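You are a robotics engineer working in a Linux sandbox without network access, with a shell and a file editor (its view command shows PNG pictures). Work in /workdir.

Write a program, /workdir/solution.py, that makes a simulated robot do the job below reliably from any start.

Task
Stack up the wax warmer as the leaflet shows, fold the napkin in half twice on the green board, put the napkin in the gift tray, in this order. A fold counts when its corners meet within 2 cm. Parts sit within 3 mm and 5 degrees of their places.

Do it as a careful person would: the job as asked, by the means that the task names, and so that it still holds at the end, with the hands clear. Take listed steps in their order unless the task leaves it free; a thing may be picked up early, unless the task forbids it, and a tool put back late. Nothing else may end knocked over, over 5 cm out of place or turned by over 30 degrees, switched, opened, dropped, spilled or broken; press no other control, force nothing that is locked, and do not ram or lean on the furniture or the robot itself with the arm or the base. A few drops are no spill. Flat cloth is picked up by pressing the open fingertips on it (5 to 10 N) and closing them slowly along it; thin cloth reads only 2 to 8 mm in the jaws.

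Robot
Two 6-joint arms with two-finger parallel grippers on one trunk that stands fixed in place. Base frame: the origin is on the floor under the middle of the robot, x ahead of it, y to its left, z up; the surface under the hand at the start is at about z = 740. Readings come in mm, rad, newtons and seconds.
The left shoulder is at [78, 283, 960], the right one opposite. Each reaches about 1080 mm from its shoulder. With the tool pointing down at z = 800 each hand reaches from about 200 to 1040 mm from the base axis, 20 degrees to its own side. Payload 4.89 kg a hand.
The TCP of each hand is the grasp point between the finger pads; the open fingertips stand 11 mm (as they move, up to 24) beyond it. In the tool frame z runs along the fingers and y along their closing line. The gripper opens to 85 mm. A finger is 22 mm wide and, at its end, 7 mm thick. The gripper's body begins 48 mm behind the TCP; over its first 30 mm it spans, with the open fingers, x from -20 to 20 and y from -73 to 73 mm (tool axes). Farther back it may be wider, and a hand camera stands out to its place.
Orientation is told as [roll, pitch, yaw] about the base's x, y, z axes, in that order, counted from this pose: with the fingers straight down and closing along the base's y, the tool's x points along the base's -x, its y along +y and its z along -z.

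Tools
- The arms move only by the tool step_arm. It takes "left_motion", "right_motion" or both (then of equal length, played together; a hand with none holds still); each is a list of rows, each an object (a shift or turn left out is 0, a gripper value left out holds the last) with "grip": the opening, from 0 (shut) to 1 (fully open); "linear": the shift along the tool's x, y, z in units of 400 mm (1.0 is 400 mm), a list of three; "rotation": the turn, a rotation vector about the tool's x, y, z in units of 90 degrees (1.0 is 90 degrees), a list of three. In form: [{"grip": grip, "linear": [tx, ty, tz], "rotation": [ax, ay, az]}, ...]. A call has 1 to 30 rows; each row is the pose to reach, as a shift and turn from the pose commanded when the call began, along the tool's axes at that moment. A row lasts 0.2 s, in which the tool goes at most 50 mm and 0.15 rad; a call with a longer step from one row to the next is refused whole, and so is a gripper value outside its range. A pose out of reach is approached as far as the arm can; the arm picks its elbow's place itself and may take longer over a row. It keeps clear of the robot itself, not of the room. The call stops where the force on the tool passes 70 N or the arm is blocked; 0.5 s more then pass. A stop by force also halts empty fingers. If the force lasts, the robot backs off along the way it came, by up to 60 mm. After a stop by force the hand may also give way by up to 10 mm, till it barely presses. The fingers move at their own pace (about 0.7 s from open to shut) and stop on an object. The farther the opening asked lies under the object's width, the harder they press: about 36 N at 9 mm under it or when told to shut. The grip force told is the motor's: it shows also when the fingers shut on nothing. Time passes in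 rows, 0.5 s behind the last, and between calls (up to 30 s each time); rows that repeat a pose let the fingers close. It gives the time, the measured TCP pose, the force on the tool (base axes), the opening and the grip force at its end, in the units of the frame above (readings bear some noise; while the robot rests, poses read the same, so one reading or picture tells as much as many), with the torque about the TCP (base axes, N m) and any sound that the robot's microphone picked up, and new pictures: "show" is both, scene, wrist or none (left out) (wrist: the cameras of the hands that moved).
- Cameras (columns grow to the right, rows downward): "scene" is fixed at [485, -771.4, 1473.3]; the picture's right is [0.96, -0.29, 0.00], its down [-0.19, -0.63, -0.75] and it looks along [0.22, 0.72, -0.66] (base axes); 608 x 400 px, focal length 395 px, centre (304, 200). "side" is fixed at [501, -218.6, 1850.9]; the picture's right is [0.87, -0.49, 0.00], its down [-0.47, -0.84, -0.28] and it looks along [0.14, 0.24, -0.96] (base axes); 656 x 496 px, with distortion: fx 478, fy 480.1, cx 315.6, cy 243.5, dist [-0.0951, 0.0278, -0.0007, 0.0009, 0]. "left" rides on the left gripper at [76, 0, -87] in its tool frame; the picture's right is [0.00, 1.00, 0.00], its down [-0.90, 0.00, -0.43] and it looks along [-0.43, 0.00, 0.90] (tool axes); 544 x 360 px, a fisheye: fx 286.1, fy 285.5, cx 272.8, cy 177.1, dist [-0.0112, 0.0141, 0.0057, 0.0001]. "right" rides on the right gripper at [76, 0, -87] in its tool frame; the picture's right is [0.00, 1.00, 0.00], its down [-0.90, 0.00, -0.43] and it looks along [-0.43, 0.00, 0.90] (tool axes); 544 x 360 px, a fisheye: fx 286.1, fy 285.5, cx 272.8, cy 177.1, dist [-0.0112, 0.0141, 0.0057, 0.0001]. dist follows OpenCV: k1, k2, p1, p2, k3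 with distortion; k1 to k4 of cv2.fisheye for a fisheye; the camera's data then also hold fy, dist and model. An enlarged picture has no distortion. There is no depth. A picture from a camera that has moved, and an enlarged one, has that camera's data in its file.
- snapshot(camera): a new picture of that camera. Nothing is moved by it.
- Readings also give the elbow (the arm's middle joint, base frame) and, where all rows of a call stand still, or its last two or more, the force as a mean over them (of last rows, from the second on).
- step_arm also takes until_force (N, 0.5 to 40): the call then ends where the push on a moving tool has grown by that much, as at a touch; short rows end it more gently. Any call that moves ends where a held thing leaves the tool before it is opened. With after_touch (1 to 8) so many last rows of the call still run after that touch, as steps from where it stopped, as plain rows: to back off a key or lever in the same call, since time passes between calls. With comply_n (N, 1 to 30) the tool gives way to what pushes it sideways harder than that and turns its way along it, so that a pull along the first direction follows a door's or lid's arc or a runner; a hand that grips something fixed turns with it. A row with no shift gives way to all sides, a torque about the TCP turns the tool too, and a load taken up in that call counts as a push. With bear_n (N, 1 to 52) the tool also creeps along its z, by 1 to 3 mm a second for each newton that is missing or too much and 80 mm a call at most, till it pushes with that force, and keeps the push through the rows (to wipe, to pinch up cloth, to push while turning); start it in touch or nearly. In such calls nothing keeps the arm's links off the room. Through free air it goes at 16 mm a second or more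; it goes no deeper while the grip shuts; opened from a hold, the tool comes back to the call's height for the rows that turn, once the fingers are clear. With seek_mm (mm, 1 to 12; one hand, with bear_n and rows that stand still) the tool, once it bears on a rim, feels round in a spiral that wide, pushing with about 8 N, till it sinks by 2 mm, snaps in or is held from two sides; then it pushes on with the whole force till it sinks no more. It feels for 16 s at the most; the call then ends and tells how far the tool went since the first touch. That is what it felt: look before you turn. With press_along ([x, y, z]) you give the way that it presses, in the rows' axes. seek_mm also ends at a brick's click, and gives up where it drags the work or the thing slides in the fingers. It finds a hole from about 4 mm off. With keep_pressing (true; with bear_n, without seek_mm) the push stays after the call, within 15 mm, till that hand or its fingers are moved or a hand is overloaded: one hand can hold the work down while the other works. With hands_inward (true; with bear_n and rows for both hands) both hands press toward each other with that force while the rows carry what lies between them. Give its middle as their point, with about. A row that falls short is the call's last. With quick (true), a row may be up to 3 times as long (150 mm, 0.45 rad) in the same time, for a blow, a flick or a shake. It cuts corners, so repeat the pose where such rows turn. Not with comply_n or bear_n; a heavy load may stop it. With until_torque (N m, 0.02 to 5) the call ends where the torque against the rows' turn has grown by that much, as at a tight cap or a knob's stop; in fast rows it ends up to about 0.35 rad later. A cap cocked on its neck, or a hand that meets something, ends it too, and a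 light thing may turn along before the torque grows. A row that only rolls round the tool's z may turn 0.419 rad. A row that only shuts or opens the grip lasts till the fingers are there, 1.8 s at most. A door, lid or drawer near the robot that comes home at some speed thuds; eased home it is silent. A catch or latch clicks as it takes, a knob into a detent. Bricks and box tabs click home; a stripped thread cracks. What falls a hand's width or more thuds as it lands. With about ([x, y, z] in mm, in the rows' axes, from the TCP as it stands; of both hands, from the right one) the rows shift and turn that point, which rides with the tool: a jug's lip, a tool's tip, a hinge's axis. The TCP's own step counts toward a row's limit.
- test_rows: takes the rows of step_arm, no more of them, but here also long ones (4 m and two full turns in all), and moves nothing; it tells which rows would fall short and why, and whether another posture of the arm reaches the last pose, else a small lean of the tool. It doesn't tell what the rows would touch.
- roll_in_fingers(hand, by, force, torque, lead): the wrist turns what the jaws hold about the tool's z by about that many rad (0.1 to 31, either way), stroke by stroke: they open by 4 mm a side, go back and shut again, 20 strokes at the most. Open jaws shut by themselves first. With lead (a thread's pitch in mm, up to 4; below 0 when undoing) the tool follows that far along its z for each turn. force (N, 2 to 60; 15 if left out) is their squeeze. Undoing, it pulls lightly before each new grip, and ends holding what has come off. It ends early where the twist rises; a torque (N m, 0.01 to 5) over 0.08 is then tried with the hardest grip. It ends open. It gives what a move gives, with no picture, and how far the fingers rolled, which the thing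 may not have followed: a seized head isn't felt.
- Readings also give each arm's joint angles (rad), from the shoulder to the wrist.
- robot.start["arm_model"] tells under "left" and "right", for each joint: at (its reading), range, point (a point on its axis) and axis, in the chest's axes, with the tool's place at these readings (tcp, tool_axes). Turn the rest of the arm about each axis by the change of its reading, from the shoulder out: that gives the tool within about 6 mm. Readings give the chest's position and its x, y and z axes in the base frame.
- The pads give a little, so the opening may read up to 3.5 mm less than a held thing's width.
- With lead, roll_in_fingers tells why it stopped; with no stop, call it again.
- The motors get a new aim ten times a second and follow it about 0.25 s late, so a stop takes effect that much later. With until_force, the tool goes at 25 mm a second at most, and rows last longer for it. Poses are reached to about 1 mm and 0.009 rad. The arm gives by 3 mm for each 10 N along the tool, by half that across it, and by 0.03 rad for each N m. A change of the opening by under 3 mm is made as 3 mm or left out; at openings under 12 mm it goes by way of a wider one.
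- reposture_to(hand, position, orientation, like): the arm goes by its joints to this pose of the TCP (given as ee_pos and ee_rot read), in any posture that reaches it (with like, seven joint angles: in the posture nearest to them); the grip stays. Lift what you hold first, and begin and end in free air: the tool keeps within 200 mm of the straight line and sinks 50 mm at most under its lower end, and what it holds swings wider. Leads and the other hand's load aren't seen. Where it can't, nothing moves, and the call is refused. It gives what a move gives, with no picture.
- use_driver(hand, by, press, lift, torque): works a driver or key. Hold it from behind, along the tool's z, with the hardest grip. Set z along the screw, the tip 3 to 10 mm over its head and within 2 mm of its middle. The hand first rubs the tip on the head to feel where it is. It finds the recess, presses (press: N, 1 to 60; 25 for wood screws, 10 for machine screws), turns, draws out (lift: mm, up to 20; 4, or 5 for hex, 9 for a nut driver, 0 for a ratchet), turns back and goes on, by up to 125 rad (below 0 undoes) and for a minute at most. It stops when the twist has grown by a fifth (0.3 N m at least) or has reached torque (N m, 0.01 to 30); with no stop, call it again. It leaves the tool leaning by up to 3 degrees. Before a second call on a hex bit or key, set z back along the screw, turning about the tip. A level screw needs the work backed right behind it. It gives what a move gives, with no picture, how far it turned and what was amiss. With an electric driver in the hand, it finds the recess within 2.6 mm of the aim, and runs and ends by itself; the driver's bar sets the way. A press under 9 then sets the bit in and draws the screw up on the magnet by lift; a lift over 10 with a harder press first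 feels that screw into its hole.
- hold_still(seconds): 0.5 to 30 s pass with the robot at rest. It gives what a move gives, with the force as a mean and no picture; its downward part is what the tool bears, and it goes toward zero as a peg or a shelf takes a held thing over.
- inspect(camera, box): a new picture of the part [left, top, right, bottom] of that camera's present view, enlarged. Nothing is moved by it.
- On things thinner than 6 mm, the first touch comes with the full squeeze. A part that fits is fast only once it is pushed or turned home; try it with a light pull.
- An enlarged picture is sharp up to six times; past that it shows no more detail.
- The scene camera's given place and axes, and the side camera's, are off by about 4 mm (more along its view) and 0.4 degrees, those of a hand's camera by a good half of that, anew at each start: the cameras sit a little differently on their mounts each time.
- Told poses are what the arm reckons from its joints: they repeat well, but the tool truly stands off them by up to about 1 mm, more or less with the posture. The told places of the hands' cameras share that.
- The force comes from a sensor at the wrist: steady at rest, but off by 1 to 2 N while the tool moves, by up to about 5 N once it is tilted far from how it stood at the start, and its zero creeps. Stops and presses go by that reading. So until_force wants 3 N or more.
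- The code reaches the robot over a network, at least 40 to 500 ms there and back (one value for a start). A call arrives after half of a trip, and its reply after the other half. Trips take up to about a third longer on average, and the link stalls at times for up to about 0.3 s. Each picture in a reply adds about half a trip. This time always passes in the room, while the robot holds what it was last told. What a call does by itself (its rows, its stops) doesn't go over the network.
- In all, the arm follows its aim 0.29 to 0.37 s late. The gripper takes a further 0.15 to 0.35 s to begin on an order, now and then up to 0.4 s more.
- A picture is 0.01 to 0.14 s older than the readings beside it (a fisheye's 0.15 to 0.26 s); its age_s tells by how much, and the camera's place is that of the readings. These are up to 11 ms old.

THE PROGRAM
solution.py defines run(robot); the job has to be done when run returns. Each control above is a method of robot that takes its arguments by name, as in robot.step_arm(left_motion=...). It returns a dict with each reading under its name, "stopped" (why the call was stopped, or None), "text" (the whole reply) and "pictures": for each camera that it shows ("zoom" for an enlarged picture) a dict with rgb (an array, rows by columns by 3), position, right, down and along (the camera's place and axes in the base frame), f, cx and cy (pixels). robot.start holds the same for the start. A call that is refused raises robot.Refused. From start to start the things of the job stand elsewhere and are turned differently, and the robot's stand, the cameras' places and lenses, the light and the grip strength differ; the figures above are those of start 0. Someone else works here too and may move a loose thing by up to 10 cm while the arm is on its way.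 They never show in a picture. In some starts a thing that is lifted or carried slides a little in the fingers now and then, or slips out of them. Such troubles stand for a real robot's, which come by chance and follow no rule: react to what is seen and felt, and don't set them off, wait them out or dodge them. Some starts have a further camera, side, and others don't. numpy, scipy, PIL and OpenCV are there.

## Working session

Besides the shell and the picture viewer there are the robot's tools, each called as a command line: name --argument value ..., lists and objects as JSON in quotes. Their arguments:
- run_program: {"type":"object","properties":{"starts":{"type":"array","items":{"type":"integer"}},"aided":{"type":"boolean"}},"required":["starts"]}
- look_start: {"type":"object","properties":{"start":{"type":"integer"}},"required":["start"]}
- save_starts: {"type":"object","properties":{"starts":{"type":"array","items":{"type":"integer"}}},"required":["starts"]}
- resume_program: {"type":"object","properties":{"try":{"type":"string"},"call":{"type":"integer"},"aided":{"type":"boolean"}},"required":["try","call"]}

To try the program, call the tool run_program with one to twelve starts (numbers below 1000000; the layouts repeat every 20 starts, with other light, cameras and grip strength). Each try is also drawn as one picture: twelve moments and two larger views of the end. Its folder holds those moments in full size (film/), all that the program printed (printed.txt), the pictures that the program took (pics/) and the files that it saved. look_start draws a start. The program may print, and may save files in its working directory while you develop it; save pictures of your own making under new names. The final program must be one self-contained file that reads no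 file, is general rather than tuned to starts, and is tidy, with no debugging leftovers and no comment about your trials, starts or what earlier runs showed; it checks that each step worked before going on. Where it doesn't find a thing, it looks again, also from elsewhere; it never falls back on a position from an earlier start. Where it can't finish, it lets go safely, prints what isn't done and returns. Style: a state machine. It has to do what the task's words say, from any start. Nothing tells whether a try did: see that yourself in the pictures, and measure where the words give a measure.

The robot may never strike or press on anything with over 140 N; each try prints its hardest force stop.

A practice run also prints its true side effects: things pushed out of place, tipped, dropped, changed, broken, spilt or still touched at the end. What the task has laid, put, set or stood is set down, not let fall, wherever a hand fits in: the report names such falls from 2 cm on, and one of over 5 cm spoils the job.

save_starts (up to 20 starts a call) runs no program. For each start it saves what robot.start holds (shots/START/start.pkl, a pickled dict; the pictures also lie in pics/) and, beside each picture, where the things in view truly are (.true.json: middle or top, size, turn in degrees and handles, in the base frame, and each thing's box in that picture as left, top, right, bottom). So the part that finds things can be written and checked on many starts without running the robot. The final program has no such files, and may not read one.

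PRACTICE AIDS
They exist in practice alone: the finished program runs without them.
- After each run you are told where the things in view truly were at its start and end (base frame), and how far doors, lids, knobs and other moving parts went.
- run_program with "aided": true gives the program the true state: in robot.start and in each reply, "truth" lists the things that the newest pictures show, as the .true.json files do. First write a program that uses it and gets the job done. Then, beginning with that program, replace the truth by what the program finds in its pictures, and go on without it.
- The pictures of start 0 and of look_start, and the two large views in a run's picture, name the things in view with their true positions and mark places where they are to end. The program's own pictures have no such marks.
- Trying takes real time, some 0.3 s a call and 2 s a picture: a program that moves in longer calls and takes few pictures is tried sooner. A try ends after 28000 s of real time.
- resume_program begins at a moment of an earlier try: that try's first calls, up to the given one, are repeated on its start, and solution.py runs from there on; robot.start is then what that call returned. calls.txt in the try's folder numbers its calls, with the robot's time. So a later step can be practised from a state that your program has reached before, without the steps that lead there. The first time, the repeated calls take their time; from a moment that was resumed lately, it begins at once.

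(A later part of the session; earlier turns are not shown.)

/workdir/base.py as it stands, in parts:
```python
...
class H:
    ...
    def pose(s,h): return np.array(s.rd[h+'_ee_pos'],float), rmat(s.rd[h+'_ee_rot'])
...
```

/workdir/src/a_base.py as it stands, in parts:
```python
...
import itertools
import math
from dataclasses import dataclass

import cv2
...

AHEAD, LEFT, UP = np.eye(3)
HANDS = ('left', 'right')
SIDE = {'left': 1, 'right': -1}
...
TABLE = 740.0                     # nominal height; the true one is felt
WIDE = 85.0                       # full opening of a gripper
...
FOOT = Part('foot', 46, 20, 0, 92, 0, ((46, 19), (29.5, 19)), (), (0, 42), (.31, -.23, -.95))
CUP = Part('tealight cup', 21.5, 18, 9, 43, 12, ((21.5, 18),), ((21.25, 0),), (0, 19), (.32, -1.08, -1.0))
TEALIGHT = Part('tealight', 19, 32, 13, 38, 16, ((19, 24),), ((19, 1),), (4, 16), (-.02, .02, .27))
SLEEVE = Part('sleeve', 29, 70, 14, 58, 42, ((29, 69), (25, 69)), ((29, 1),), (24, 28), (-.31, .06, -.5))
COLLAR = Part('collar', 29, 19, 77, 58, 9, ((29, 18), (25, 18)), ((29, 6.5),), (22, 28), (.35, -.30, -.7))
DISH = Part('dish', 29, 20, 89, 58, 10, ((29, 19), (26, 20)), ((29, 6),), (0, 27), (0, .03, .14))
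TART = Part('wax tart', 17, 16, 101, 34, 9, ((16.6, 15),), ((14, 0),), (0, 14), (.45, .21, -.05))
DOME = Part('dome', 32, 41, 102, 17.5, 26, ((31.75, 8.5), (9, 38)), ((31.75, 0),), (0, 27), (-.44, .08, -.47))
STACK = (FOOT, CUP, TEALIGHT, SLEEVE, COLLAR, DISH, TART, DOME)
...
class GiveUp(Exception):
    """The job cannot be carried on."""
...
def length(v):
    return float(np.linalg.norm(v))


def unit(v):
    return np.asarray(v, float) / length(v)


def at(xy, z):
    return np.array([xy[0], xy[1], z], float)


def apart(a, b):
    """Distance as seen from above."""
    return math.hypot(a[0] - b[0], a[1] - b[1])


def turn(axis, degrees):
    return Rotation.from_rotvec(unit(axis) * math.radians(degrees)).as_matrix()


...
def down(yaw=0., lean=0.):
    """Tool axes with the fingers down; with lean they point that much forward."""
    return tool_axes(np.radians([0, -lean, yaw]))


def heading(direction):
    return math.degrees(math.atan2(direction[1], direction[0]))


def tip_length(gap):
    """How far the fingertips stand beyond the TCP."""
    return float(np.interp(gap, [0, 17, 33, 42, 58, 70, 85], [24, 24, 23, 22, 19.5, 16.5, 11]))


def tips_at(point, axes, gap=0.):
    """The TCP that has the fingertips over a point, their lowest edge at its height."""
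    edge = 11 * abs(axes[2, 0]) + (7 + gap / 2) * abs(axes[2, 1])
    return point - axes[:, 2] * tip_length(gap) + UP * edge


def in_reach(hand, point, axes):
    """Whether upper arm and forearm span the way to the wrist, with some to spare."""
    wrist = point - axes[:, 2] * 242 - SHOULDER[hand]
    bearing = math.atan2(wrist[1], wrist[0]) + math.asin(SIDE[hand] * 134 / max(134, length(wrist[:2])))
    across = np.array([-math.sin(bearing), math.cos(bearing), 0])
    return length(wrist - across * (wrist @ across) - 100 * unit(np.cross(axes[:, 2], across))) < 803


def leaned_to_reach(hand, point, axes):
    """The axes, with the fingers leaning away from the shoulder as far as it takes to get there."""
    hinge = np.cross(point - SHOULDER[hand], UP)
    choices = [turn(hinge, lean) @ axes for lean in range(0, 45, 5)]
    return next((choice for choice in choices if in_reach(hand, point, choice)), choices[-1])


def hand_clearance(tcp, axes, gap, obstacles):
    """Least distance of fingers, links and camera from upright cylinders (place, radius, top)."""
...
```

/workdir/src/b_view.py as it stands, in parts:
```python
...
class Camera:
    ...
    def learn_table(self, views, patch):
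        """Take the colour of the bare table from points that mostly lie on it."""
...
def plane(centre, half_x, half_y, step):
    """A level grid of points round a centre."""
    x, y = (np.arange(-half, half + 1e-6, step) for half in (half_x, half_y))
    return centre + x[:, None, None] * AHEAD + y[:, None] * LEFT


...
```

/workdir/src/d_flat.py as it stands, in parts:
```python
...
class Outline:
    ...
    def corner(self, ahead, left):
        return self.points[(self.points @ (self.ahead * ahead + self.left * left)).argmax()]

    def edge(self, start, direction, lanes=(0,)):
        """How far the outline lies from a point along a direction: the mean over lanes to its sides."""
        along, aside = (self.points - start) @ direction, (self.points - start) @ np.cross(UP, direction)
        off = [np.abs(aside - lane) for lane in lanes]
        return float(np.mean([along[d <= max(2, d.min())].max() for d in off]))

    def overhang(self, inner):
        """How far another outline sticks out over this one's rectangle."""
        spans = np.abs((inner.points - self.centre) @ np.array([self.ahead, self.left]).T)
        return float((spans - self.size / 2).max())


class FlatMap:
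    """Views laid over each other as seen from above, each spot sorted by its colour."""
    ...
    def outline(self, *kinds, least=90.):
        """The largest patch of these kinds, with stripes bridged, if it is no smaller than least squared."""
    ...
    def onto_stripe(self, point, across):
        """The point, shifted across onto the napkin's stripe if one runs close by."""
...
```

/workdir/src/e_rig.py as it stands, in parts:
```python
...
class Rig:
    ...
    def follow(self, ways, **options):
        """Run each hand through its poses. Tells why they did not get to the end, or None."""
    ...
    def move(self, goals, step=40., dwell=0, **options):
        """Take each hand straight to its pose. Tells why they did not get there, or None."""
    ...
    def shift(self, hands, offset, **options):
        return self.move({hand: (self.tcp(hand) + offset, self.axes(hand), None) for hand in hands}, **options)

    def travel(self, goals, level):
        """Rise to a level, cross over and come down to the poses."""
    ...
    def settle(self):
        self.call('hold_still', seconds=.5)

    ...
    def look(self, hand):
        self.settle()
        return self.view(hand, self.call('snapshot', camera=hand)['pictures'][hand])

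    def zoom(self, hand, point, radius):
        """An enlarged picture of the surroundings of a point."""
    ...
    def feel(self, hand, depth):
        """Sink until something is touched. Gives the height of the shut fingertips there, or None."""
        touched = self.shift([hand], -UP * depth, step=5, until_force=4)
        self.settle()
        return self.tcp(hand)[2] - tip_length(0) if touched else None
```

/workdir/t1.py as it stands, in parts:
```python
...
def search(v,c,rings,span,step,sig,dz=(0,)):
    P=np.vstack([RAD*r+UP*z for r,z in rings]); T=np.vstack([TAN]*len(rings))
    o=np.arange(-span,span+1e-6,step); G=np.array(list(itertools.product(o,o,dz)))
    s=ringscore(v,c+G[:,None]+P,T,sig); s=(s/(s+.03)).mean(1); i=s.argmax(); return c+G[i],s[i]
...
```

```bash
cd /workdir && cat > src/f_job.py <<'EOF'
# ---------------------------------------------------------------- the job

class Job:
    """The state machine: each state does one step, checks it and gives the next state.

    The left hand stacks and does the exact looking; both fold; the right one takes the napkin to the tray.
    """
    MOST_VISITS = 12
    DETOURS = ((0, 0), (45, 60), (-45, -60), (45, -60), (-45, 60))          # of a repeated look
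    NUDGES = ((0, 0), (0, 0), (1.2, 0), (-1.2, 0), (0, 1.2), (0, -1.2), (0, 0))   # after landing on a rim

    def __init__(self, robot):
        self.rig = Rig(robot)
        self.visits = Counter()
        self.attempt = 0
        self.done = []                # steps of the task that are finished
        self.table = TABLE
        self.foot = None
        self.stack = {FOOT: np.zeros(3)}   # stacked parts, each with its place from the foot's
        self.loose = {}               # places of the others
        self.hover_axes = None
        self.held = None              # place of the held part in the tool's axes
        self.landings = 0
        self.seated = False
        self.board = self.napkin = self.flat = self.tray = self.spread = None

    def run(self):
        state = self.find_foot
        while state:
            key = (state.__name__, len(self.stack), len(self.done))
            self.attempt = self.visits[key]
            if self.attempt == self.MOST_VISITS:
                raise GiveUp('no success in the step "%s"' % state.__name__.replace('_', ' '))
            self.visits[key] += 1
            state = state()

    @property
    def part(self):
        """The part whose turn it is."""
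        return STACK[len(self.stack)]

    @property
    def safe_level(self):
        """A height of the TCP at which an empty hand passes over the whole warmer."""
        return self.table + 195

    @property
    def detour(self):
        return at(self.DETOURS[self.attempt % len(self.DETOURS)], 0)

    def parked(self, hand):
        return {hand: (np.array([480, 440 * SIDE[hand], self.table + 270]), down(), WIDE)}

    def look_from(self, hand, point, lean=0.):
        """A picture from high over the table; it does no harm if the hand stops a little short."""
        if self.rig.tcp(hand)[2] < self.safe_level - 5:
            self.rig.shift([hand], UP * (self.safe_level - self.rig.tcp(hand)[2]), step=30)
        self.rig.move({hand: (point, leaned_to_reach(hand, point, down(0, lean)), None)})
        return self.rig.look(hand)

    # ------------------------------------------------------------ finding the parts

    def views_of_parts(self):
        spots = ((600, 520, -10), (600, 360, -10), (600, 200, -10), (810, 200, 0), (810, 360, 0), (810, 520, 0))
        return [self.look_from('left', at((x, y), self.table + 250) + self.detour, lean) for x, y, lean in spots]

    def find_foot(self):
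        self.rig.travel({**self.parked('left'), **self.parked('right')}, self.safe_level)
        views, middle = self.views_of_parts(), at((730, 370), self.table)
        self.rig.cameras['left'].learn_table(views, plane(middle, 180, 180, 6))
        self.foot = find_parts(views, [FOOT], {}, middle, 340).get(FOOT)
        return self.find_foot if self.foot is None else self.calibrate

    def over_foot(self, height, yaw=0., gap=WIDE):
        tcp = self.foot + UP * height
        return {'left': (tcp, leaned_to_reach('left', tcp, down(yaw)), gap)}

    def calibrate(self):
        """Feel the table's height in the foot's recess, and learn how the camera sits on the hand."""
        rig = self.rig
        rig.travel(self.over_foot(125), self.safe_level)
        self.foot, quality = fit_part(rig.look('left'), FOOT, self.foot, 12)
        if quality < .5:
            return self.find_foot
        rig.go(self.over_foot(75, gap=0), step=15, dwell=3)
        floor = rig.feel('left', 65)
        views = []
        for height, yaw in ((120, 0), (120, -80), (120, 80), (200, 0)):
            rig.go(self.over_foot(height, yaw, WIDE if views else None))
            rig.grip(['left'], WIDE, rows=1 if views else 4)
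            views.append(rig.zoom('left', self.foot + UP * 10, 66))
        if floor is None or fit_part(views[0], FOOT, self.foot, 9, 9)[1] < .5:
            return self.find_foot
        self.table = floor - CUP.seat
        mount, self.foot, misfit = solve_mount(views, at(self.foot, self.table))
        if misfit > 10:
            return self.calibrate
        rig.cameras['left'].mount = mount
        return self.survey

    def find_stack(self, views):
        top = list(self.stack)[-1]
        place = find_parts(views, [top], {}, self.foot + UP * top.seat, 140).get(top)
        if place is not None:
            self.foot = at(place, self.table)

    def survey(self):
        self.rig.grip(['left'], WIDE if self.rig.tcp('left')[2] > self.safe_level - 5 else self.rig.gap('left'), 1)
        views, wanted = self.views_of_parts(), STACK[len(self.stack):]
        self.find_stack(views)
        self.loose = find_parts(views, wanted, {FOOT: self.foot}, at((730, 340), self.table), 370)
        enough = len(self.loose) == len(wanted) or (self.attempt and self.part in self.loose)
        return self.aim if enough else self.survey

    # ------------------------------------------------------------ stacking

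    def others(self):
        """Places of all that stands around the part whose turn it is."""
        places = {part: place for part, place in self.loose.items() if part is not self.part}
        if apart(self.loose[self.part], self.foot) > 20:
            places.update({part: self.foot + offset for part, offset in self.stack.items()})
        return places

    def obstacles(self):
        return [(place, part.radius, place[2] + part.height) for part, place in self.others().items()]

    def grasp_pose(self):
        """The grasp with the most room round the hand, as upright and as straight as will do."""
        part, place = self.part, self.loose[self.part]
        opening, obstacles = part.width + 22, self.obstacles()
        choices = []
        for yaw, lean in itertools.product(range(-90, 91, 10), range(0, 36, 5)):
            axes = down(yaw, lean)
            tcp = tips_at(place + UP * part.hold, axes, part.width)
            ends = ((tcp, axes), (at(tcp, self.safe_level), axes), (at(self.foot, self.safe_level), down(0, lean)))
            if all(in_reach('left', *end) for end in ends):
                room = min(hand_clearance(tcp, axes, opening, obstacles), 12)
                choices.append((room - .04 * abs(yaw) - .3 * lean, tcp, axes, opening, lean))
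        if not choices:
            raise GiveUp('the %s is out of reach' % part.name)
        _, tcp, axes, opening, lean = max(choices, key=lambda choice: choice[0])
        self.hover_axes = down(0, lean)
        return tcp, axes, opening

    def aim(self):
        """Look at the part from close above."""
        rig, part, place = self.rig, self.part, self.loose[self.part]
        tcp, axes, _ = self.grasp_pose()
        rig.travel({'left': (at(tcp, place[2] + part.rims[0][1] + 85), axes, WIDE)}, self.safe_level)
        others = {other: spot for other, spot in self.others().items() if other is not FOOT or len(self.stack) == 1}
        seen = find_parts([rig.look('left')], [part], others, place, 40).get(part)
        if seen is None:
            return self.survey
        if apart(seen, place) > 12:
            self.loose[part] = seen
            return self.aim
        self.loose[part], quality = fit_part(rig.zoom('left', seen + UP * part.height / 2, part.radius + 26),
                                             part, seen, 5)
        return self.grasp if quality > .45 else self.survey

    def grasp(self):
        rig, part, place = self.rig, self.part, self.loose[self.part]
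        tcp, axes, opening = self.grasp_pose()
        if np.trace(axes.T @ rig.axes('left')) < 2.9:
            rig.travel({'left': (at(tcp, rig.tcp('left')[2]), axes, None)}, self.safe_level)
        rig.go({'left': (at(tcp, rig.tcp('left')[2]), axes, opening)}, dwell=2)
        if rig.move({'left': (tcp, axes, None)}, step=10, until_force=5):
            return self.survey
        seen, quality = fit_part(rig.look('left'), part, place, 5)
        if quality < .4 or apart(seen, place) > 4:
            return self.survey
        rig.grip(['left'], part.width - 12)
        if not self.holding():
            rig.grip(['left'], opening)
            return self.survey
        self.held = rig.axes('left').T @ (place - rig.tcp('left')) * (1, 0, 1)
        self.landings = 0
        return self.carry

    def holding(self):
        return abs(self.rig.gap('left') - self.part.width) < 4

    def lost_part(self):
        self.held = None
        self.rig.grip(['left'], self.part.width + 12)
        return self.survey

    def hold_at(self, underside, axes):
        return {'left': (underside - axes @ self.held, axes, None)}

    def held_place(self):
        return self.rig.tcp('left') + self.rig.axes('left') @ self.held

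    def over_stack(self):
        """Where the held part's underside is when it hovers over the part that is to bear it."""
        bearer = [part for part in self.stack if part.radius > self.part.radius - 4][-1]
        top = max(part.seat + part.height for part in self.stack)
        return at(self.foot + self.stack[bearer], self.table + top + 8)

    def carry(self):
        """Lift the part over what stands in the way, and bring it over the stack."""
        start, end = self.held_place(), self.over_stack()
        way = np.linspace(start, end, 40)
        level = max([end[2] + 6] + [top + 15 for place, radius, top in self.obstacles()
                                    if np.linalg.norm((way - place)[:, :2], axis=1).min() < radius + 75])
        for underside, axes in ((at(start, level), self.rig.axes('left')), (at(end, level), self.hover_axes),
                                (end, self.hover_axes)):
            trouble = self.rig.move(self.hold_at(underside, axes), step=25)
            if not self.holding():
                return self.lost_part()
            if trouble:
                return self.carry
        return self.align

    def align(self):
        """See the held part and the foot in one picture, and bring the one over the other."""
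        rig, part = self.rig, self.part
        view = rig.zoom('left', self.held_place() + UP * (part.rims[0][1] / 2 - 20), 72)
        if not self.holding():
            return self.lost_part()
        foot, quality = fit_part(view, FOOT, self.foot, 9, near_half=True)
        if quality < .55:
            self.find_stack([self.look_from('left', self.foot + offset + UP * 260)
                             for offset in (AHEAD * -60, LEFT * 70, LEFT * -70, AHEAD * 70)])
            return self.carry
        self.foot = foot
        free, free_quality = fit_part(view, part, self.held_place(), 7.5, 7.5)
        kept = self.held_place() + view.tool[:, 1] * ((free - self.held_place()) @ view.tool[:, 1])
        has_slid = free_quality > fit_part(view, part, kept, 0)[1] + .1
        self.held = view.tool.T @ ((free if has_slid else kept) - view.tcp)
        rig.go(self.hold_at(self.over_stack() + at(self.NUDGES[self.landings], 0), self.hover_axes), dwell=2)
        return self.lower

    def lower(self):
        """Set the part down; the height at which it touches tells whether it is home."""
        rig, part, hover = self.rig, self.part, self.held_place()
        seat = self.table + part.seat
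        rig.move(self.hold_at(at(hover, seat - 6), self.hover_axes), step=5, until_force=4)
        rig.settle()
        if not self.holding():
            return self.lost_part()
        high = self.held_place()[2] - seat
        self.seated = abs(high) < 2.8
        self.landings += 1
        if not self.seated and self.landings < len(self.NUDGES):
            rig.move(self.hold_at(hover, self.hover_axes), step=10)
            return self.align
        if high < -4:
            raise GiveUp('the %s finds nothing to rest on' % part.name)
        rig.grip(['left'], part.width + 12)
        self.held = None
        rig.shift(['left'], UP * (part.height + 15), step=15)
        return self.check

    def see_on_stack(self, part, rise):
        """A part's place from the foot's, or None if it does not show on the stack."""
        seat = self.foot + UP * part.seat
        self.rig.go(self.over_foot(part.seat + part.rims[0][1] + 85), step=25)
        view = self.rig.zoom('left', seat - UP * part.seat / 4, 72)
        foot, foot_quality = fit_part(view, FOOT, self.foot, 9, near_half=True)
        place, quality = fit_part(view, part, foot + UP * part.seat, 6, rise)
        if min(foot_quality, quality + .1) < .55:
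            return None
        self.foot = foot
        return place - foot

    def check(self):
        part = self.part
        offset = self.see_on_stack(part, 0 if self.seated else 7.5)
        if offset is None:
            return self.survey
        if length(offset[:2]) > 2.7 or offset[2] > part.seat + 2.8:
            self.loose[part] = self.foot + offset
            return self.grasp
        self.stack[part] = offset
        del self.loose[part]
        if len(self.stack) < len(STACK):
            return self.aim if self.part in self.loose else self.survey
        self.done.append(STEPS[0])
        return self.find_board

EOF
cat > src/g_cloth.py <<'EOF'
    # ------------------------------------------------------------ looking at the napkin

    def map_from_above(self, hand, centre, half, step=1., height=235):
        """Two looks, since in one the fingers hide the far side."""
        y = max(centre[1], -130) if hand == 'left' else centre[1]
        views = [self.look_from(hand, at((min(centre[0] + dx, 810), y), self.table + height) + self.detour / 3)
                 for dx in (-40, 55)]
        if hand == 'right' and self.tray is None:
            self.rig.cameras[hand].learn_table(views, plane(at(self.board + (225, -150, 0), self.table), 35, 150, 4))
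        return FlatMap(views, centre, half, step)

    def find_board(self):
        self.rig.grip(['left'], WIDE)
        middle = at((690, -20) if self.board is None else self.board, self.table + 4)
        board = self.map_from_above('left', middle, 330, 2., 290).outline('board', 'napkin', least=200)
        if board is None:
            return self.find_board
        self.board = board.centre
        return self.find_tray if abs(board.size[0] - board.size[1]) < 20 else self.find_board

    def see_tray(self):
        middle = self.board - LEFT * 320 if self.tray is None else self.tray.centre
        flat = self.map_from_above('right', at(middle, self.table + 20), 240, 2.)
        tray = flat.outline('tray', least=150)
        if tray is not None:
            self.tray = tray
        return tray

    def find_tray(self):
        self.rig.travel(self.parked('left'), self.safe_level)
        return self.see_napkin if self.see_tray() else self.find_tray

    def see_napkin(self):
        """How the napkin lies on the board says what is to be done next."""
        self.rig.travel(self.parked('right'), self.safe_level)
        middle = self.board if self.napkin is None else self.napkin
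        self.flat = self.map_from_above('left', at(middle, self.board[2] + 2), 260)
        napkin = self.flat.outline('napkin')
        if napkin is None:
            self.napkin = None
            return self.see_napkin
        if apart(napkin.centre, middle) > 70:
            self.napkin = napkin.centre
            return self.see_napkin
        self.napkin, self.shape = napkin.centre, napkin
        if self.spread is None:
            self.spread = napkin.size
        halved = tuple(napkin.size < .7 * self.spread)
        if halved == (False, False):
            return self.first_fold
        if halved == (True, False):
            return self.second_fold
        if halved == (True, True):
            self.done[1:] = STEPS[1:2]
            return self.to_tray
        raise GiveUp('the napkin lies crooked')

    # ------------------------------------------------------------ handling cloth

    def press(self, hands, force=7.):
        """Bear on the cloth with the open fingertips."""
        rig = self.rig
        idle = {hand: rig.push(hand) for hand in hands}
        sink = dict.fromkeys(hands, 7.)
        for _ in range(9):
            rig.follow({hand: [(rig.tcp(hand) - UP * sink[hand] * share, rig.axes(hand), None)
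                               for share in (1 / 3, 2 / 3, 1, 1, 1)] for hand in hands})
            push = {hand: rig.push(hand) - idle[hand] for hand in hands}
            if all(abs(push[hand] - force) < 1.5 for hand in hands):
                return
            sink = {hand: 2.5 if push[hand] < 1.5 else (force - push[hand]) * .35 for hand in hands}

    def pinch(self, spots, opening, slide=np.zeros(3)):
        """Pinch up the cloth at each hand's (point, axes). While the jaws shut, the hands move by slide."""
        rig = self.rig
        for height in (45, 6):
            rig.go({hand: (tips_at(point + UP * height, axes), axes, opening) for hand, (point, axes) in spots.items()},
                   dwell=2)
        self.press(spots)
        gaps = [*np.arange(opening - 4, 11, -4), 6, 0, 0, 0]
        rig.follow({hand: [(rig.tcp(hand) - rig.axes(hand)[:, 2] * (tip_length(gap) - tip_length(opening))
                            + slide * (1 - gap / opening), rig.axes(hand), gap) for gap in gaps] for hand in spots})
        rig.grip(spots, 0, rows=6)
        if self.pinched(spots):
            return True
        self.let_cloth_go(spots)
        return False

    def pinched(self, hands):
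        return all(self.rig.gap(hand) > .7 for hand in hands)

    def draw(self, ways):
        """Follow the ways with pinched cloth, going on after a stop as long as the cloth is still held."""
        for _ in range(4):
            if self.rig.follow(ways) is None or not self.pinched(ways):
                break
            hand = next(iter(ways))
            reached = int(np.argmin([length(pose[0] - self.rig.tcp(hand)) for pose in ways[hand]]))
            ways = {hand: way[reached:] for hand, way in ways.items()}

    def let_cloth_go(self, hands, opening=34.):
        rig = self.rig
        rise = {hand: UP * (2 + opening / 8 * abs(rig.axes(hand)[2, 1])) for hand in hands}
        rig.follow({hand: [(rig.tcp(hand) + rise[hand] * i, rig.axes(hand), opening * i / 4)
                           for i in (1, 2, 3, 4, 4, 4)] for hand in hands})
        rig.shift(hands, UP * 50, step=12)

    def laying_ways(self, starts, run, tilt, last_height):
        """Ways on which a hanging fold is drawn along and lowered, the fingers trailing by tilt."""
        hinge = turn(np.cross(UP, run), tilt)
        shares = np.linspace(0, 1, 25)
        heights = np.interp(shares, [0, .4, 1], [143, 103, last_height])
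        return {hand: [(tips_at(point + run * share + UP * height, hinge @ axes), hinge @ axes, None)
                       for share, height in zip(shares, heights)] for hand, (point, axes) in starts.items()}

    def hang_and_lay(self, spots, choices):
        """Lift the pinched line until both halves hang, then lay them along the first ways in reach."""
        rig = self.rig
        ways = next((ways for ways in choices
                     if all(in_reach(hand, *pose[:2]) for hand in ways for pose in ways[hand])), choices[-1])
        for height, step in ((40, 6), (146, 12)):
            rig.go({hand: (tips_at(point + UP * height, axes), axes, None) for hand, (point, axes) in spots.items()},
                   step=step)
        rig.go({hand: way[0] for hand, way in ways.items()}, step=12, dwell=4)
        self.draw({hand: way[1:] for hand, way in ways.items()})
        self.let_cloth_go(spots)

    # ------------------------------------------------------------ folding

    def first_fold(self):
        """Take the middles of the left and right edges; the fold comes to lie on the far side."""
        napkin, level = self.shape, self.board[2] + 1
        middles = {hand: at(napkin.corner(1, SIDE[hand]) + napkin.corner(-1, SIDE[hand]), 2 * level) / 2
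                   for hand in HANDS}
        across = unit(middles['left'] - middles['right'])
        spots = {hand: (middle + across * SIDE[hand] * (napkin.edge(middle, across * SIDE[hand]) - 17),
                        down(heading(across))) for hand, middle in middles.items()}
        self.rig.travel({hand: (tips_at(point + UP * 130, axes), axes, None) for hand, (point, axes) in spots.items()},
                        self.safe_level)
        if self.pinch(spots, 40):
            half = apart(spots['left'][0], spots['right'][0]) / 2
            middle = at((np.clip(480, self.board[0] - 180, self.board[0] - 100), self.board[1] - 15), level)
            starts = {hand: (middle + LEFT * SIDE[hand] * half, down(90)) for hand in HANDS}
            self.hang_and_lay(spots, [self.laying_ways(starts, AHEAD * 150, tilt, 7) for tilt in range(30, -1, -5)])
            self.napkin = middle + AHEAD * 85
        return self.see_napkin

    def second_fold(self):
        """Take both ends of the strip's middle line; the fold comes to lie on the tray's side."""
        rig, strip, level = self.rig, self.shape, self.board[2] + 3
        spots = {}
        for hand, end, inset, lean in (('right', 1, 12, -4), ('left', -1, 19, 24)):
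            outward = strip.ahead * end
            inside = self.flat.onto_stripe(strip.centre + outward * (strip.size[0] / 2 - 20), strip.left)
            point = inside + outward * (strip.edge(inside, outward, (-20, 20)) - inset)
            spots[hand] = (at(point, level), down(strip.yaw, lean))
        above = {hand: (tips_at(point + UP * 110, axes), axes, None) for hand, (point, axes) in spots.items()}
        rig.travel({**above, 'left': (above['left'][0] + LEFT * 200 + UP * 60, *above['left'][1:])}, self.safe_level)
        rig.go(above)
        if self.pinch(spots, 42):
            half = apart(spots['left'][0], spots['right'][0]) / 2
            fold_y = max(self.board[1] - 125, -225)
            choices = []
            for x in np.linspace(np.clip(self.tray.centre[0], self.board[0] - 85, self.board[0] + 85),
                                 self.board[0] - 85, 12):
                starts = {'right': (at((x + half, fold_y + 190), level - 2), down(0, -4)),
                          'left': (at((x - half, fold_y + 190), level - 2), down(0, 24))}
                choices.append(self.laying_ways(starts, LEFT * -190, 30, 10))
            self.hang_and_lay(spots, choices)
            self.napkin = (rig.tcp('left') + rig.tcp('right')) / 2 + LEFT * 80
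            rig.go({'right': (rig.tcp('right') + (0, -150, 100), down(), None),
                    'left': (rig.tcp('left') + UP * 100, down(), None)})
        return self.see_napkin

    # ------------------------------------------------------------ into the tray

    def to_tray(self):
        """Pinch the middle of the second fold and draw the napkin flat over the tray's rim."""
        rig, napkin, level = self.rig, self.shape, self.board[2] + 1
        rig.travel(self.parked('left'), self.safe_level)
        if not self.see_tray():
            return self.to_tray
        opening, axes = 42, down(napkin.yaw)
        grip = at(napkin.centre - napkin.left * (napkin.edge(napkin.centre, -napkin.left, (-10, 0, 10)) - 22), level)
        spots = {'right': (grip - napkin.left * opening / 2, axes)}
        rig.travel({'right': (tips_at(spots['right'][0] + UP * 110, axes), axes, None)}, self.safe_level)
        if not self.pinch(spots, opening, napkin.left * opening / 2):
            return self.see_napkin
        goal = at(self.tray.centre - self.tray.left * 52, level)
        distance = apart(grip, goal)
        way = []
        for share in np.linspace(0, 1, int(distance / 9) + 1)[1:]:
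            height = np.interp(share * distance, [0, 40, distance - 60, distance], [0, 50, 50, 14])
            axes = down(napkin.yaw + (self.tray.yaw - napkin.yaw) * share)
            way.append((tips_at(grip + (goal - grip) * (min(1, 2 * share), share, 0) + UP * height, axes), axes, None))
        self.draw({'right': way})
        self.let_cloth_go(['right'])
        return self.check_tray

    def check_tray(self):
        self.rig.grip(['right'], WIDE)
        flat = self.map_from_above('right', at(self.tray.centre, self.table + 10), 260)
        napkin, tray = flat.outline('napkin'), flat.outline('tray', least=150)
        if napkin is None or tray is None:
            return self.check_tray
        if tray.overhang(napkin) > 0:
            raise GiveUp('the napkin is not wholly in the tray')
        self.done.append(STEPS[2])
        return None

    # ------------------------------------------------------------ the end

    def withdraw(self):
        """Set down whatever is still held, and take the hands clear."""
        rig = self.rig
        if self.held is not None:
            rig.shift(['left'], UP * (self.safe_level - rig.tcp('left')[2]), step=25)
            rig.move(self.hold_at(at(self.loose[self.part], self.held_place()[2]), rig.axes('left')), step=25)
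            rig.shift(['left'], UP * (self.table - 5 - self.held_place()[2]), step=5, until_force=4)
            rig.grip(['left'], self.part.width + 12)
        hands = [hand for hand in HANDS if .7 < rig.gap(hand) < 10]
        if hands:
            rig.shift(hands, UP * (self.table + 45 - min(rig.tcp(hand)[2] for hand in hands)), step=5, until_force=4)
            self.let_cloth_go(hands)
        for hand in HANDS:
            rig.shift([hand], UP * max(0, self.safe_level - rig.tcp(hand)[2]), step=25)
        rig.move({**self.parked('left'), **self.parked('right')})


def run(robot):
    job = Job(robot)
    try:
        job.run()
    except (GiveUp, robot.Refused) as trouble:
        print('Stopped: %s.' % trouble)
    try:
        job.withdraw()
    except robot.Refused as trouble:
        print('The hands could not be taken clear: %s' % trouble)
    for step in STEPS:
        print('%s: %s' % ('Done' if step in job.done else 'NOT DONE', step))
EOF
python3 - <<'EOF'
s=open('/workdir/src/a_base.py').read()
s=s.replace("import math\n","import math\nfrom collections import Counter\n").replace("AHEAD, LEFT, UP =","STEPS = ['stack the wax warmer', 'fold the napkin twice', 'put the napkin in the gift tray']\n\nAHEAD, LEFT, UP =")
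open('/workdir/src/a_base.py','w').write(s)
EOF
cat > dev.py <<'EOF'
# dev harness: logging and recording around the program
import os,re,pickle,time,traceback
_lf=open('log.txt','w')
def _f(x):
    if isinstance(x,np.ndarray): return '('+','.join('%.1f'%v for v in x.ravel())+')'
    if isinstance(x,(float,np.floating)): return '%.2f'%x
    return str(x)
def log(*a): print(*map(_f,a),file=_lf,flush=True)
def startno():
    m=re.search(r'start(\d+)',os.getcwd()); return int(m.group(1)) if m else -1
TN={FOOT:'warmer foot',CUP:'tealight cup',TEALIGHT:'tealight',SLEEVE:'warmer sleeve',COLLAR:'copper collar',DISH:'melting dish',TART:'wax tart',DOME:'pierced dome'}
G=dict(truth={},state='',D=[],calls=0,job=None,order=None)
_call=Rig.call
def _c(s,tool,**k):
    r=_call(s,tool,**k); G['calls']+=1
    for t in r.get('truth',[]):
        if 'top' in t or 'top' not in G['truth'].get(t['name'],{}): G['truth'][t['name']]=t
    if r.get('stopped') and 'as much as' not in r['stopped']: log('   STOP',r['stopped'][:150])
    return r
Rig.call=_c
_follow=Rig.follow
def _fo(s,ways,**k):
    r=_follow(s,ways,**k)
    if r and 'short of its' in r: log('   SHORT',*[x for h in ways for x in (h,s.tcp(h),ways[h][-1][0])])
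    return r
Rig.follow=_fo
_view=Rig.view
def _v(s,hand,pic):
    P=dict(pic); P['rgb']=cv2.imencode('.png',P['rgb'])[1]; c=s.cameras[hand]
    G['D'].append(dict(tag=G['state'],pic=P,pose=(s.tcp(hand),s.axes(hand)),gap=s.gap(hand),cam=(c.mount,c.table_colour),truth=dict(G['truth']),hand=hand))
    return _view(s,hand,pic)
Rig.view=_v
_fit=fit_part
def fit_part(view,part,guess,span=6.,rise=0.,**k):
    p,q=_fit(view,part,guess,span,rise,**k); t=G['truth'].get(TN[part])
    log('   fit',part.name,span,rise,p,'d',p-guess,'q',q,*(('err',p-t['centre']+UP*part.height/2,t['tilt']) if t else ())); return p,q
_ps=part_scores
def part_scores(views,part,grid,step):
    s=_ps(views,part,grid,step); G.setdefault('sc',{})[part]=(s,grid); return s
_fp=find_parts
def find_parts(views,wanted,*a):
    r=_fp(views,wanted,*a); out=[]
    for p in wanted:
        s,grid=G['sc'][p]; far=np.linalg.norm((grid-r[p])[...,:2],axis=-1)>14 if p in r else 1
        out+=[p.name,r[p][:2].astype(int).tolist() if p in r else None,'%.2f/%.2f'%(s.max(),(s*far).max())]
    log('   found',*out); return r
_sm=solve_mount
def solve_mount(v,f):
    r=_sm(v,f); log('   mount',r[0][:3],np.degrees(r[0][3:]),r[1],r[2]); return r
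_ol=FlatMap.outline
def _o(s,*k,**kw):
    r=_ol(s,*k,**kw); log('   outline',*k,*((r.centre,r.size,r.yaw) if r else ('none',))); return r
FlatMap.outline=_o
def rel(tag):
    t=G['truth'].get('napkin')
    if not t: return
    C=np.array(t['own_corners'],float)
    if G['order'] is None:
        fi=sorted(np.argsort(C[:,0])[2:],key=lambda i:-C[i,1]); ni=sorted(np.argsort(C[:,0])[:2],key=lambda i:-C[i,1]); G['order']=[fi[0],ni[0],fi[1],ni[1]]
    C=C[G['order']][:,:2]; D=np.linalg.norm(C[:,None]-C[None],axis=2); I=lambda v:str(tuple(int(round(x)) for x in v)).replace(' ','')
    if D.max()<100: log('REL',tag,*[I(c-C[0]) for c in C[1:]],'max',int(round(D.max())))
    elif D[0,1]<100: log('F1',I(C[1]-C[0]),I(C[3]-C[2]))
_pinch=Job.pinch
def _p(s,spots,*a,**k):
    r=_pinch(s,spots,*a,**k); log('GAP',*[s.rig.gap(h) for h in spots]); return r
Job.pinch=_p
def _wrap(name):
    f=getattr(Job,name)
    def g(s):
        G['job']=s; part=STACK[len(s.stack)].name if len(s.stack)<len(STACK) else ''
        G['state']=(name+' '+part).strip(); log(G['state'],'#%d'%s.attempt,'t%.0f'%s.rig.readings['clock'],'c%d'%G['calls'])
        if name in SAVE_AT: pickle.dump(dict(job={k:v for k,v in s.__dict__.items() if k in('board','napkin','spread','table','foot','done')},tray=s.tray and s.tray.points,cams={h:c.__dict__ for h,c in s.rig.cameras.items()},order=G['order']),open('state%d.pkl'%G['calls'],'wb'))
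        if name=='lower': log('   held',s.held,'at',s.held_place()-s.over_stack())
        r=f(s)
        if name=='lower' : log('   LAND',part,s.seated,s.landings,G.get('high'))
        if name=='check' and len(s.stack)>1: p=list(s.stack)[-1]; log('   ON',p.name,s.stack[p],*([np.subtract(G['truth'][TN[p]]['centre'],G['truth'][TN[FOOT]]['centre']),G['truth'][TN[p]]['tilt']] if G['truth'] else []))
        if name in('see_napkin','check_tray'): rel(name[:3])
        return r
    g.__name__=name; setattr(Job,name,g)
_hold=Job.holding
def _h(s):
    if s.held is not None: G['high']=round(s.held_place()[2]-s.table-s.part.seat,1)
    r=_hold(s)
    if not r: log('   NOT HOLDING',s.rig.gap('left'),s.rig.tcp('left'))
    return r
Job.holding=_h
SAVE_AT=('see_napkin',)
for _n in 'find_foot calibrate survey aim grasp carry align lower check find_board find_tray see_napkin first_fold second_fold even_corner to_tray check_tray'.split():
    if hasattr(Job,_n): _wrap(_n)
_run=run
def run(robot):
    try: _run(robot)
    except Exception: log('Error',traceback.format_exc()); raise
    finally:
        log('END',G['job'].done,G['job'].rig.readings['clock'],'cpu',time.process_time()); pickle.dump(G['D'],open('data.pkl','wb'))
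def cloth_only():
    def survey(s):
        s.stack=dict.fromkeys(STACK,np.zeros(3)); s.done.append(STEPS[0]); return s.find_board
    Job.survey=survey
def stack_only():
    def find_board(s): return None
    Job.find_board=find_board
EOF
cat > solution.py <<'EOF'
import glob
exec(''.join(open(f).read() for f in sorted(glob.glob('/workdir/src/*.py'))))
exec(open('/workdir/dev.py').read())
if startno()>=740: cloth_only()
else: stack_only()
EOF
python3 -c "exec(open('solution.py').read())" && python3 -m pyflakes --version 2>&1 | head -1
```

```text
python3.13: No module named pyflakes
```

run_program --starts '[720,725,740,745]' --aided true

```text
start 720: the program ran to its end; ended at 400 s after 236 calls; force stops 0; side effects: none; picture: runs/026_start720/film.png
truly, at the start (base frame, mm): warmer foot middle [702.0, 433.0, 750.0], turned 111.0 degrees; tealight cup middle [564.0, 177.0, 749.0], turned 138.0 degrees; tealight middle [778.0, 253.0, 756.0], turned -109.0 degrees; warmer sleeve middle [638.0, 257.0, 775.0], turned 92.0 degrees; copper collar middle [695.0, 149.0, 749.0], turned 168.0 degrees; melting dish middle [902.0, 403.0, 750.0], turned 56.0 degrees; wax tart middle [555.0, 357.0, 748.0], turned -51.0 degrees; pierced dome middle [906.0, 193.0, 760.0], turned -110.0 degrees; napkin middle [685.0, -92.0, 744.0], its own corners [[536.0, 50.0, 745.0], [542.0, -231.0, 745.0], [826.0, -229.0, 745.0], [819.0, 52.0, 745.0]], 100% lying open; green board top [710.0, -70.0, 744.0], turned -90.0 degrees; gift tray top [711.0, -386.0, 745.0], turned -88.0 degrees; wax tablet middle [705.0, 670.0, 789.0], turned -82.0 degrees; gift tray middle [711.0, -386.0, 751.0], turned -88.0 degrees; folded class t-shirt middle [752.0,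 677.0, 771.0], turned -89.0 degrees; folded class t-shirt middle [744.0, 669.0, 750.0], turned -91.0 degrees
truly, at the end (base frame, mm): warmer foot middle [703.0, 432.0, 750.0], turned 111.0 degrees; tealight cup middle [704.0, 432.0, 758.0], turned 136.0 degrees; tealight middle [704.0, 432.0, 769.0], turned -108.0 degrees; warmer sleeve middle [703.0, 433.0, 789.0], turned 92.0 degrees; copper collar middle [703.0, 433.0, 826.0], turned 168.0 degrees; melting dish middle [703.0, 433.0, 839.0], turned 55.0 degrees; wax tart middle [704.0, 432.0, 849.0], turned -51.0 degrees; pierced dome middle [704.0, 433.0, 863.0], turned -110.0 degrees; napkin middle [685.0, -92.0, 744.0], its own corners [[536.0, 50.0, 745.0], [542.0, -231.0, 745.0], [826.0, -229.0, 745.0], [819.0, 52.0, 745.0]], 100% lying open; green board top [710.0, -70.0, 744.0], turned -90.0 degrees; gift tray top [711.0, -386.0, 745.0], turned -88.0 degrees; gift tray middle [711.0, -386.0, 751.0], turned -88.0 degrees; wax tablet middle [705.0, 670.0, 789.0], turned -82.0 degrees; folded class t-shirt middle [752.0, 677.0, 771.0], turned -89.0 degrees; folded class t-shirt middle [744.0, 669.0, 750.0], turned -91.0 degrees
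Done: stack the wax warmer
NOT DONE: fold the napkin twice
NOT DONE: put the napkin in the gift tray

start 725: the program ran to its end; ended at 458 s after 299 calls; force stops 0; side effects: none; picture: runs/026_start725/film.png
truly, at the start (base frame, mm): warmer foot middle [593.0, 191.0, 750.0], turned -23.0 degrees; tealight cup middle [488.0, 136.0, 749.0], turned 76.0 degrees; tealight middle [547.0, 314.0, 756.0], turned 45.0 degrees; warmer sleeve middle [652.0, 431.0, 775.0], turned 28.0 degrees; copper collar middle [773.0, 224.0, 749.0], turned -44.0 degrees; melting dish middle [819.0, 115.0, 750.0], turned -3.0 degrees; wax tart middle [730.0, 115.0, 748.0], turned -89.0 degrees; pierced dome middle [810.0, 401.0, 760.0], turned -162.0 degrees; napkin middle [630.0, -131.0, 744.0], its own corners [[488.0, 18.0, 745.0], [481.0, -263.0, 745.0], [764.0, -275.0, 745.0], [771.0, 6.0, 745.0]], 100% lying open; green board top [660.0, -120.0, 744.0], turned -90.0 degrees; gift tray top [609.0, -428.0, 745.0], turned -96.0 degrees; gift tray middle [609.0, -428.0, 751.0], turned -96.0 degrees; wax tablet middle [655.0, 620.0, 789.0], turned -82.0 degrees
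truly, at the end (base frame, mm): warmer foot middle [593.0, 191.0, 750.0], turned -23.0 degrees; tealight cup middle [555.0, 192.0, 769.0], turned 74.0 degrees; tealight middle [547.0, 314.0, 756.0], turned 45.0 degrees; warmer sleeve middle [652.0, 431.0, 775.0], turned 28.0 degrees; copper collar middle [773.0, 224.0, 749.0], turned -44.0 degrees; melting dish middle [819.0, 115.0, 750.0], turned -3.0 degrees; wax tart middle [730.0, 115.0, 748.0], turned -89.0 degrees; pierced dome middle [810.0, 401.0, 760.0], turned -162.0 degrees; napkin middle [630.0, -131.0, 744.0], its own corners [[488.0, 18.0, 745.0], [481.0, -263.0, 745.0], [764.0, -275.0, 745.0], [771.0, 6.0, 745.0]], 100% lying open; green board top [660.0, -120.0, 744.0], turned -90.0 degrees; gift tray top [609.0, -428.0, 745.0], turned -96.0 degrees; gift tray middle [609.0, -428.0, 751.0], turned -96.0 degrees; wax tablet middle [655.0, 620.0, 789.0], turned -82.0 degrees; folded class t-shirt middle [702.0, 627.0, 771.0], turned -89.0 degrees; folded class t-shirt middle [694.0, 619.0, 750.0], turned -91.0 degrees
Stopped: no success in the step "survey".
NOT DONE: stack the wax warmer
NOT DONE: fold the napkin twice
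NOT DONE: put the napkin in the gift tray

start 740: the program ran to its end; ended at 256 s after 142 calls; force stops 0; side effects: none; picture: runs/026_start740/film.png
truly, at the start (base frame, mm): warmer foot middle [702.0, 433.0, 750.0], turned 111.0 degrees; tealight cup middle [564.0, 177.0, 749.0], turned 138.0 degrees; tealight middle [778.0, 253.0, 756.0], turned -109.0 degrees; warmer sleeve middle [638.0, 257.0, 775.0], turned 92.0 degrees; copper collar middle [695.0, 149.0, 749.0], turned 168.0 degrees; melting dish middle [902.0, 403.0, 750.0], turned 56.0 degrees; wax tart middle [555.0, 357.0, 748.0], turned -51.0 degrees; pierced dome middle [906.0, 193.0, 760.0], turned -110.0 degrees; napkin middle [685.0, -92.0, 744.0], its own corners [[536.0, 50.0, 745.0], [542.0, -231.0, 745.0], [826.0, -229.0, 745.0], [819.0, 52.0, 745.0]], 100% lying open; green board top [710.0, -70.0, 744.0], turned -90.0 degrees; gift tray top [711.0, -386.0, 745.0], turned -88.0 degrees; wax tablet middle [705.0, 670.0, 789.0], turned -82.0 degrees; gift tray middle [711.0, -386.0, 751.0], turned -88.0 degrees
truly, at the end (base frame, mm): warmer foot middle [703.0, 433.0, 750.0], turned 111.0 degrees; tealight cup middle [564.0, 177.0, 749.0], turned 138.0 degrees; tealight middle [778.0, 253.0, 756.0], turned -109.0 degrees; warmer sleeve middle [638.0, 257.0, 775.0], turned 92.0 degrees; copper collar middle [695.0, 149.0, 749.0], turned 168.0 degrees; melting dish middle [902.0, 403.0, 750.0], turned 56.0 degrees; wax tart middle [555.0, 357.0, 748.0], turned -51.0 degrees; pierced dome middle [906.0, 193.0, 760.0], turned -110.0 degrees; napkin middle [711.0, -381.0, 748.0], its own corners [[632.0, -313.0, 747.0], [644.0, -318.0, 746.0], [651.0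, -316.0, 746.0], [644.0, -311.0, 747.0]], 27% lying open; green board top [710.0, -70.0, 744.0], turned -90.0 degrees; gift tray top [711.0, -386.0, 745.0], turned -88.0 degrees; gift tray middle [711.0, -386.0, 751.0], turned -88.0 degrees; wax tablet middle [705.0, 670.0, 789.0], turned -82.0 degrees; folded class t-shirt middle [752.0, 677.0, 771.0], turned -89.0 degrees; folded class t-shirt middle [744.0, 669.0, 750.0], turned -91.0 degrees
Done: stack the wax warmer
Done: fold the napkin twice
Done: put the napkin in the gift tray

start 745: the program ran to its end; ended at 280 s after 143 calls; force stops 0; side effects: none; picture: runs/026_start745/film.png
truly, at the start (base frame, mm): warmer foot middle [593.0, 191.0, 750.0], turned -23.0 degrees; tealight cup middle [488.0, 136.0, 749.0], turned 76.0 degrees; tealight middle [547.0, 314.0, 756.0], turned 45.0 degrees; warmer sleeve middle [652.0, 431.0, 775.0], turned 28.0 degrees; copper collar middle [773.0, 224.0, 749.0], turned -44.0 degrees; melting dish middle [819.0, 115.0, 750.0], turned -3.0 degrees; wax tart middle [730.0, 115.0, 748.0], turned -89.0 degrees; pierced dome middle [810.0, 401.0, 760.0], turned -162.0 degrees; napkin middle [630.0, -131.0, 744.0], its own corners [[488.0, 18.0, 745.0], [481.0, -263.0, 745.0], [764.0, -275.0, 745.0], [771.0, 6.0, 745.0]], 100% lying open; green board top [660.0, -120.0, 744.0], turned -90.0 degrees; gift tray top [609.0, -428.0, 745.0], turned -96.0 degrees; gift tray middle [609.0, -428.0, 751.0], turned -96.0 degrees; wax tablet middle [655.0, 620.0, 789.0], turned -82.0 degrees; folded class t-shirt middle [702.0, 627.0, 771.0], turned -89.0 degrees; folded class t-shirt middle [694.0, 619.0, 750.0], turned -91.0 degrees
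truly, at the end (base frame, mm): warmer foot middle [593.0, 191.0, 750.0], turned -23.0 degrees; tealight cup middle [488.0, 136.0, 749.0], turned 76.0 degrees; tealight middle [547.0, 314.0, 756.0], turned 45.0 degrees; warmer sleeve middle [652.0, 431.0, 775.0], turned 28.0 degrees; copper collar middle [773.0, 224.0, 749.0], turned -44.0 degrees; melting dish middle [819.0, 115.0, 750.0], turned -3.0 degrees; wax tart middle [730.0, 115.0, 748.0], turned -89.0 degrees; pierced dome middle [810.0, 401.0, 760.0], turned -162.0 degrees; napkin middle [609.0, -418.0, 749.0], its own corners [[538.0, -346.0, 746.0], [551.0, -348.0, 746.0], [561.0, -341.0, 746.0], [552.0, -339.0, 746.0]], 28% lying open; green board top [660.0, -120.0, 744.0], turned -90.0 degrees; gift tray top [609.0, -428.0, 745.0], turned -96.0 degrees; gift tray middle [609.0, -428.0, 751.0], turned -96.0 degrees; wax tablet middle [655.0, 620.0, 789.0], turned -82.0 degrees; folded class t-shirt middle [702.0, 627.0, 771.0], turned -89.0 degrees; folded class t-shirt middle [694.0, 619.0, 750.0], turned -91.0 degrees
Done: stack the wax warmer
Done: fold the napkin twice
Done: put the napkin in the gift tray
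```

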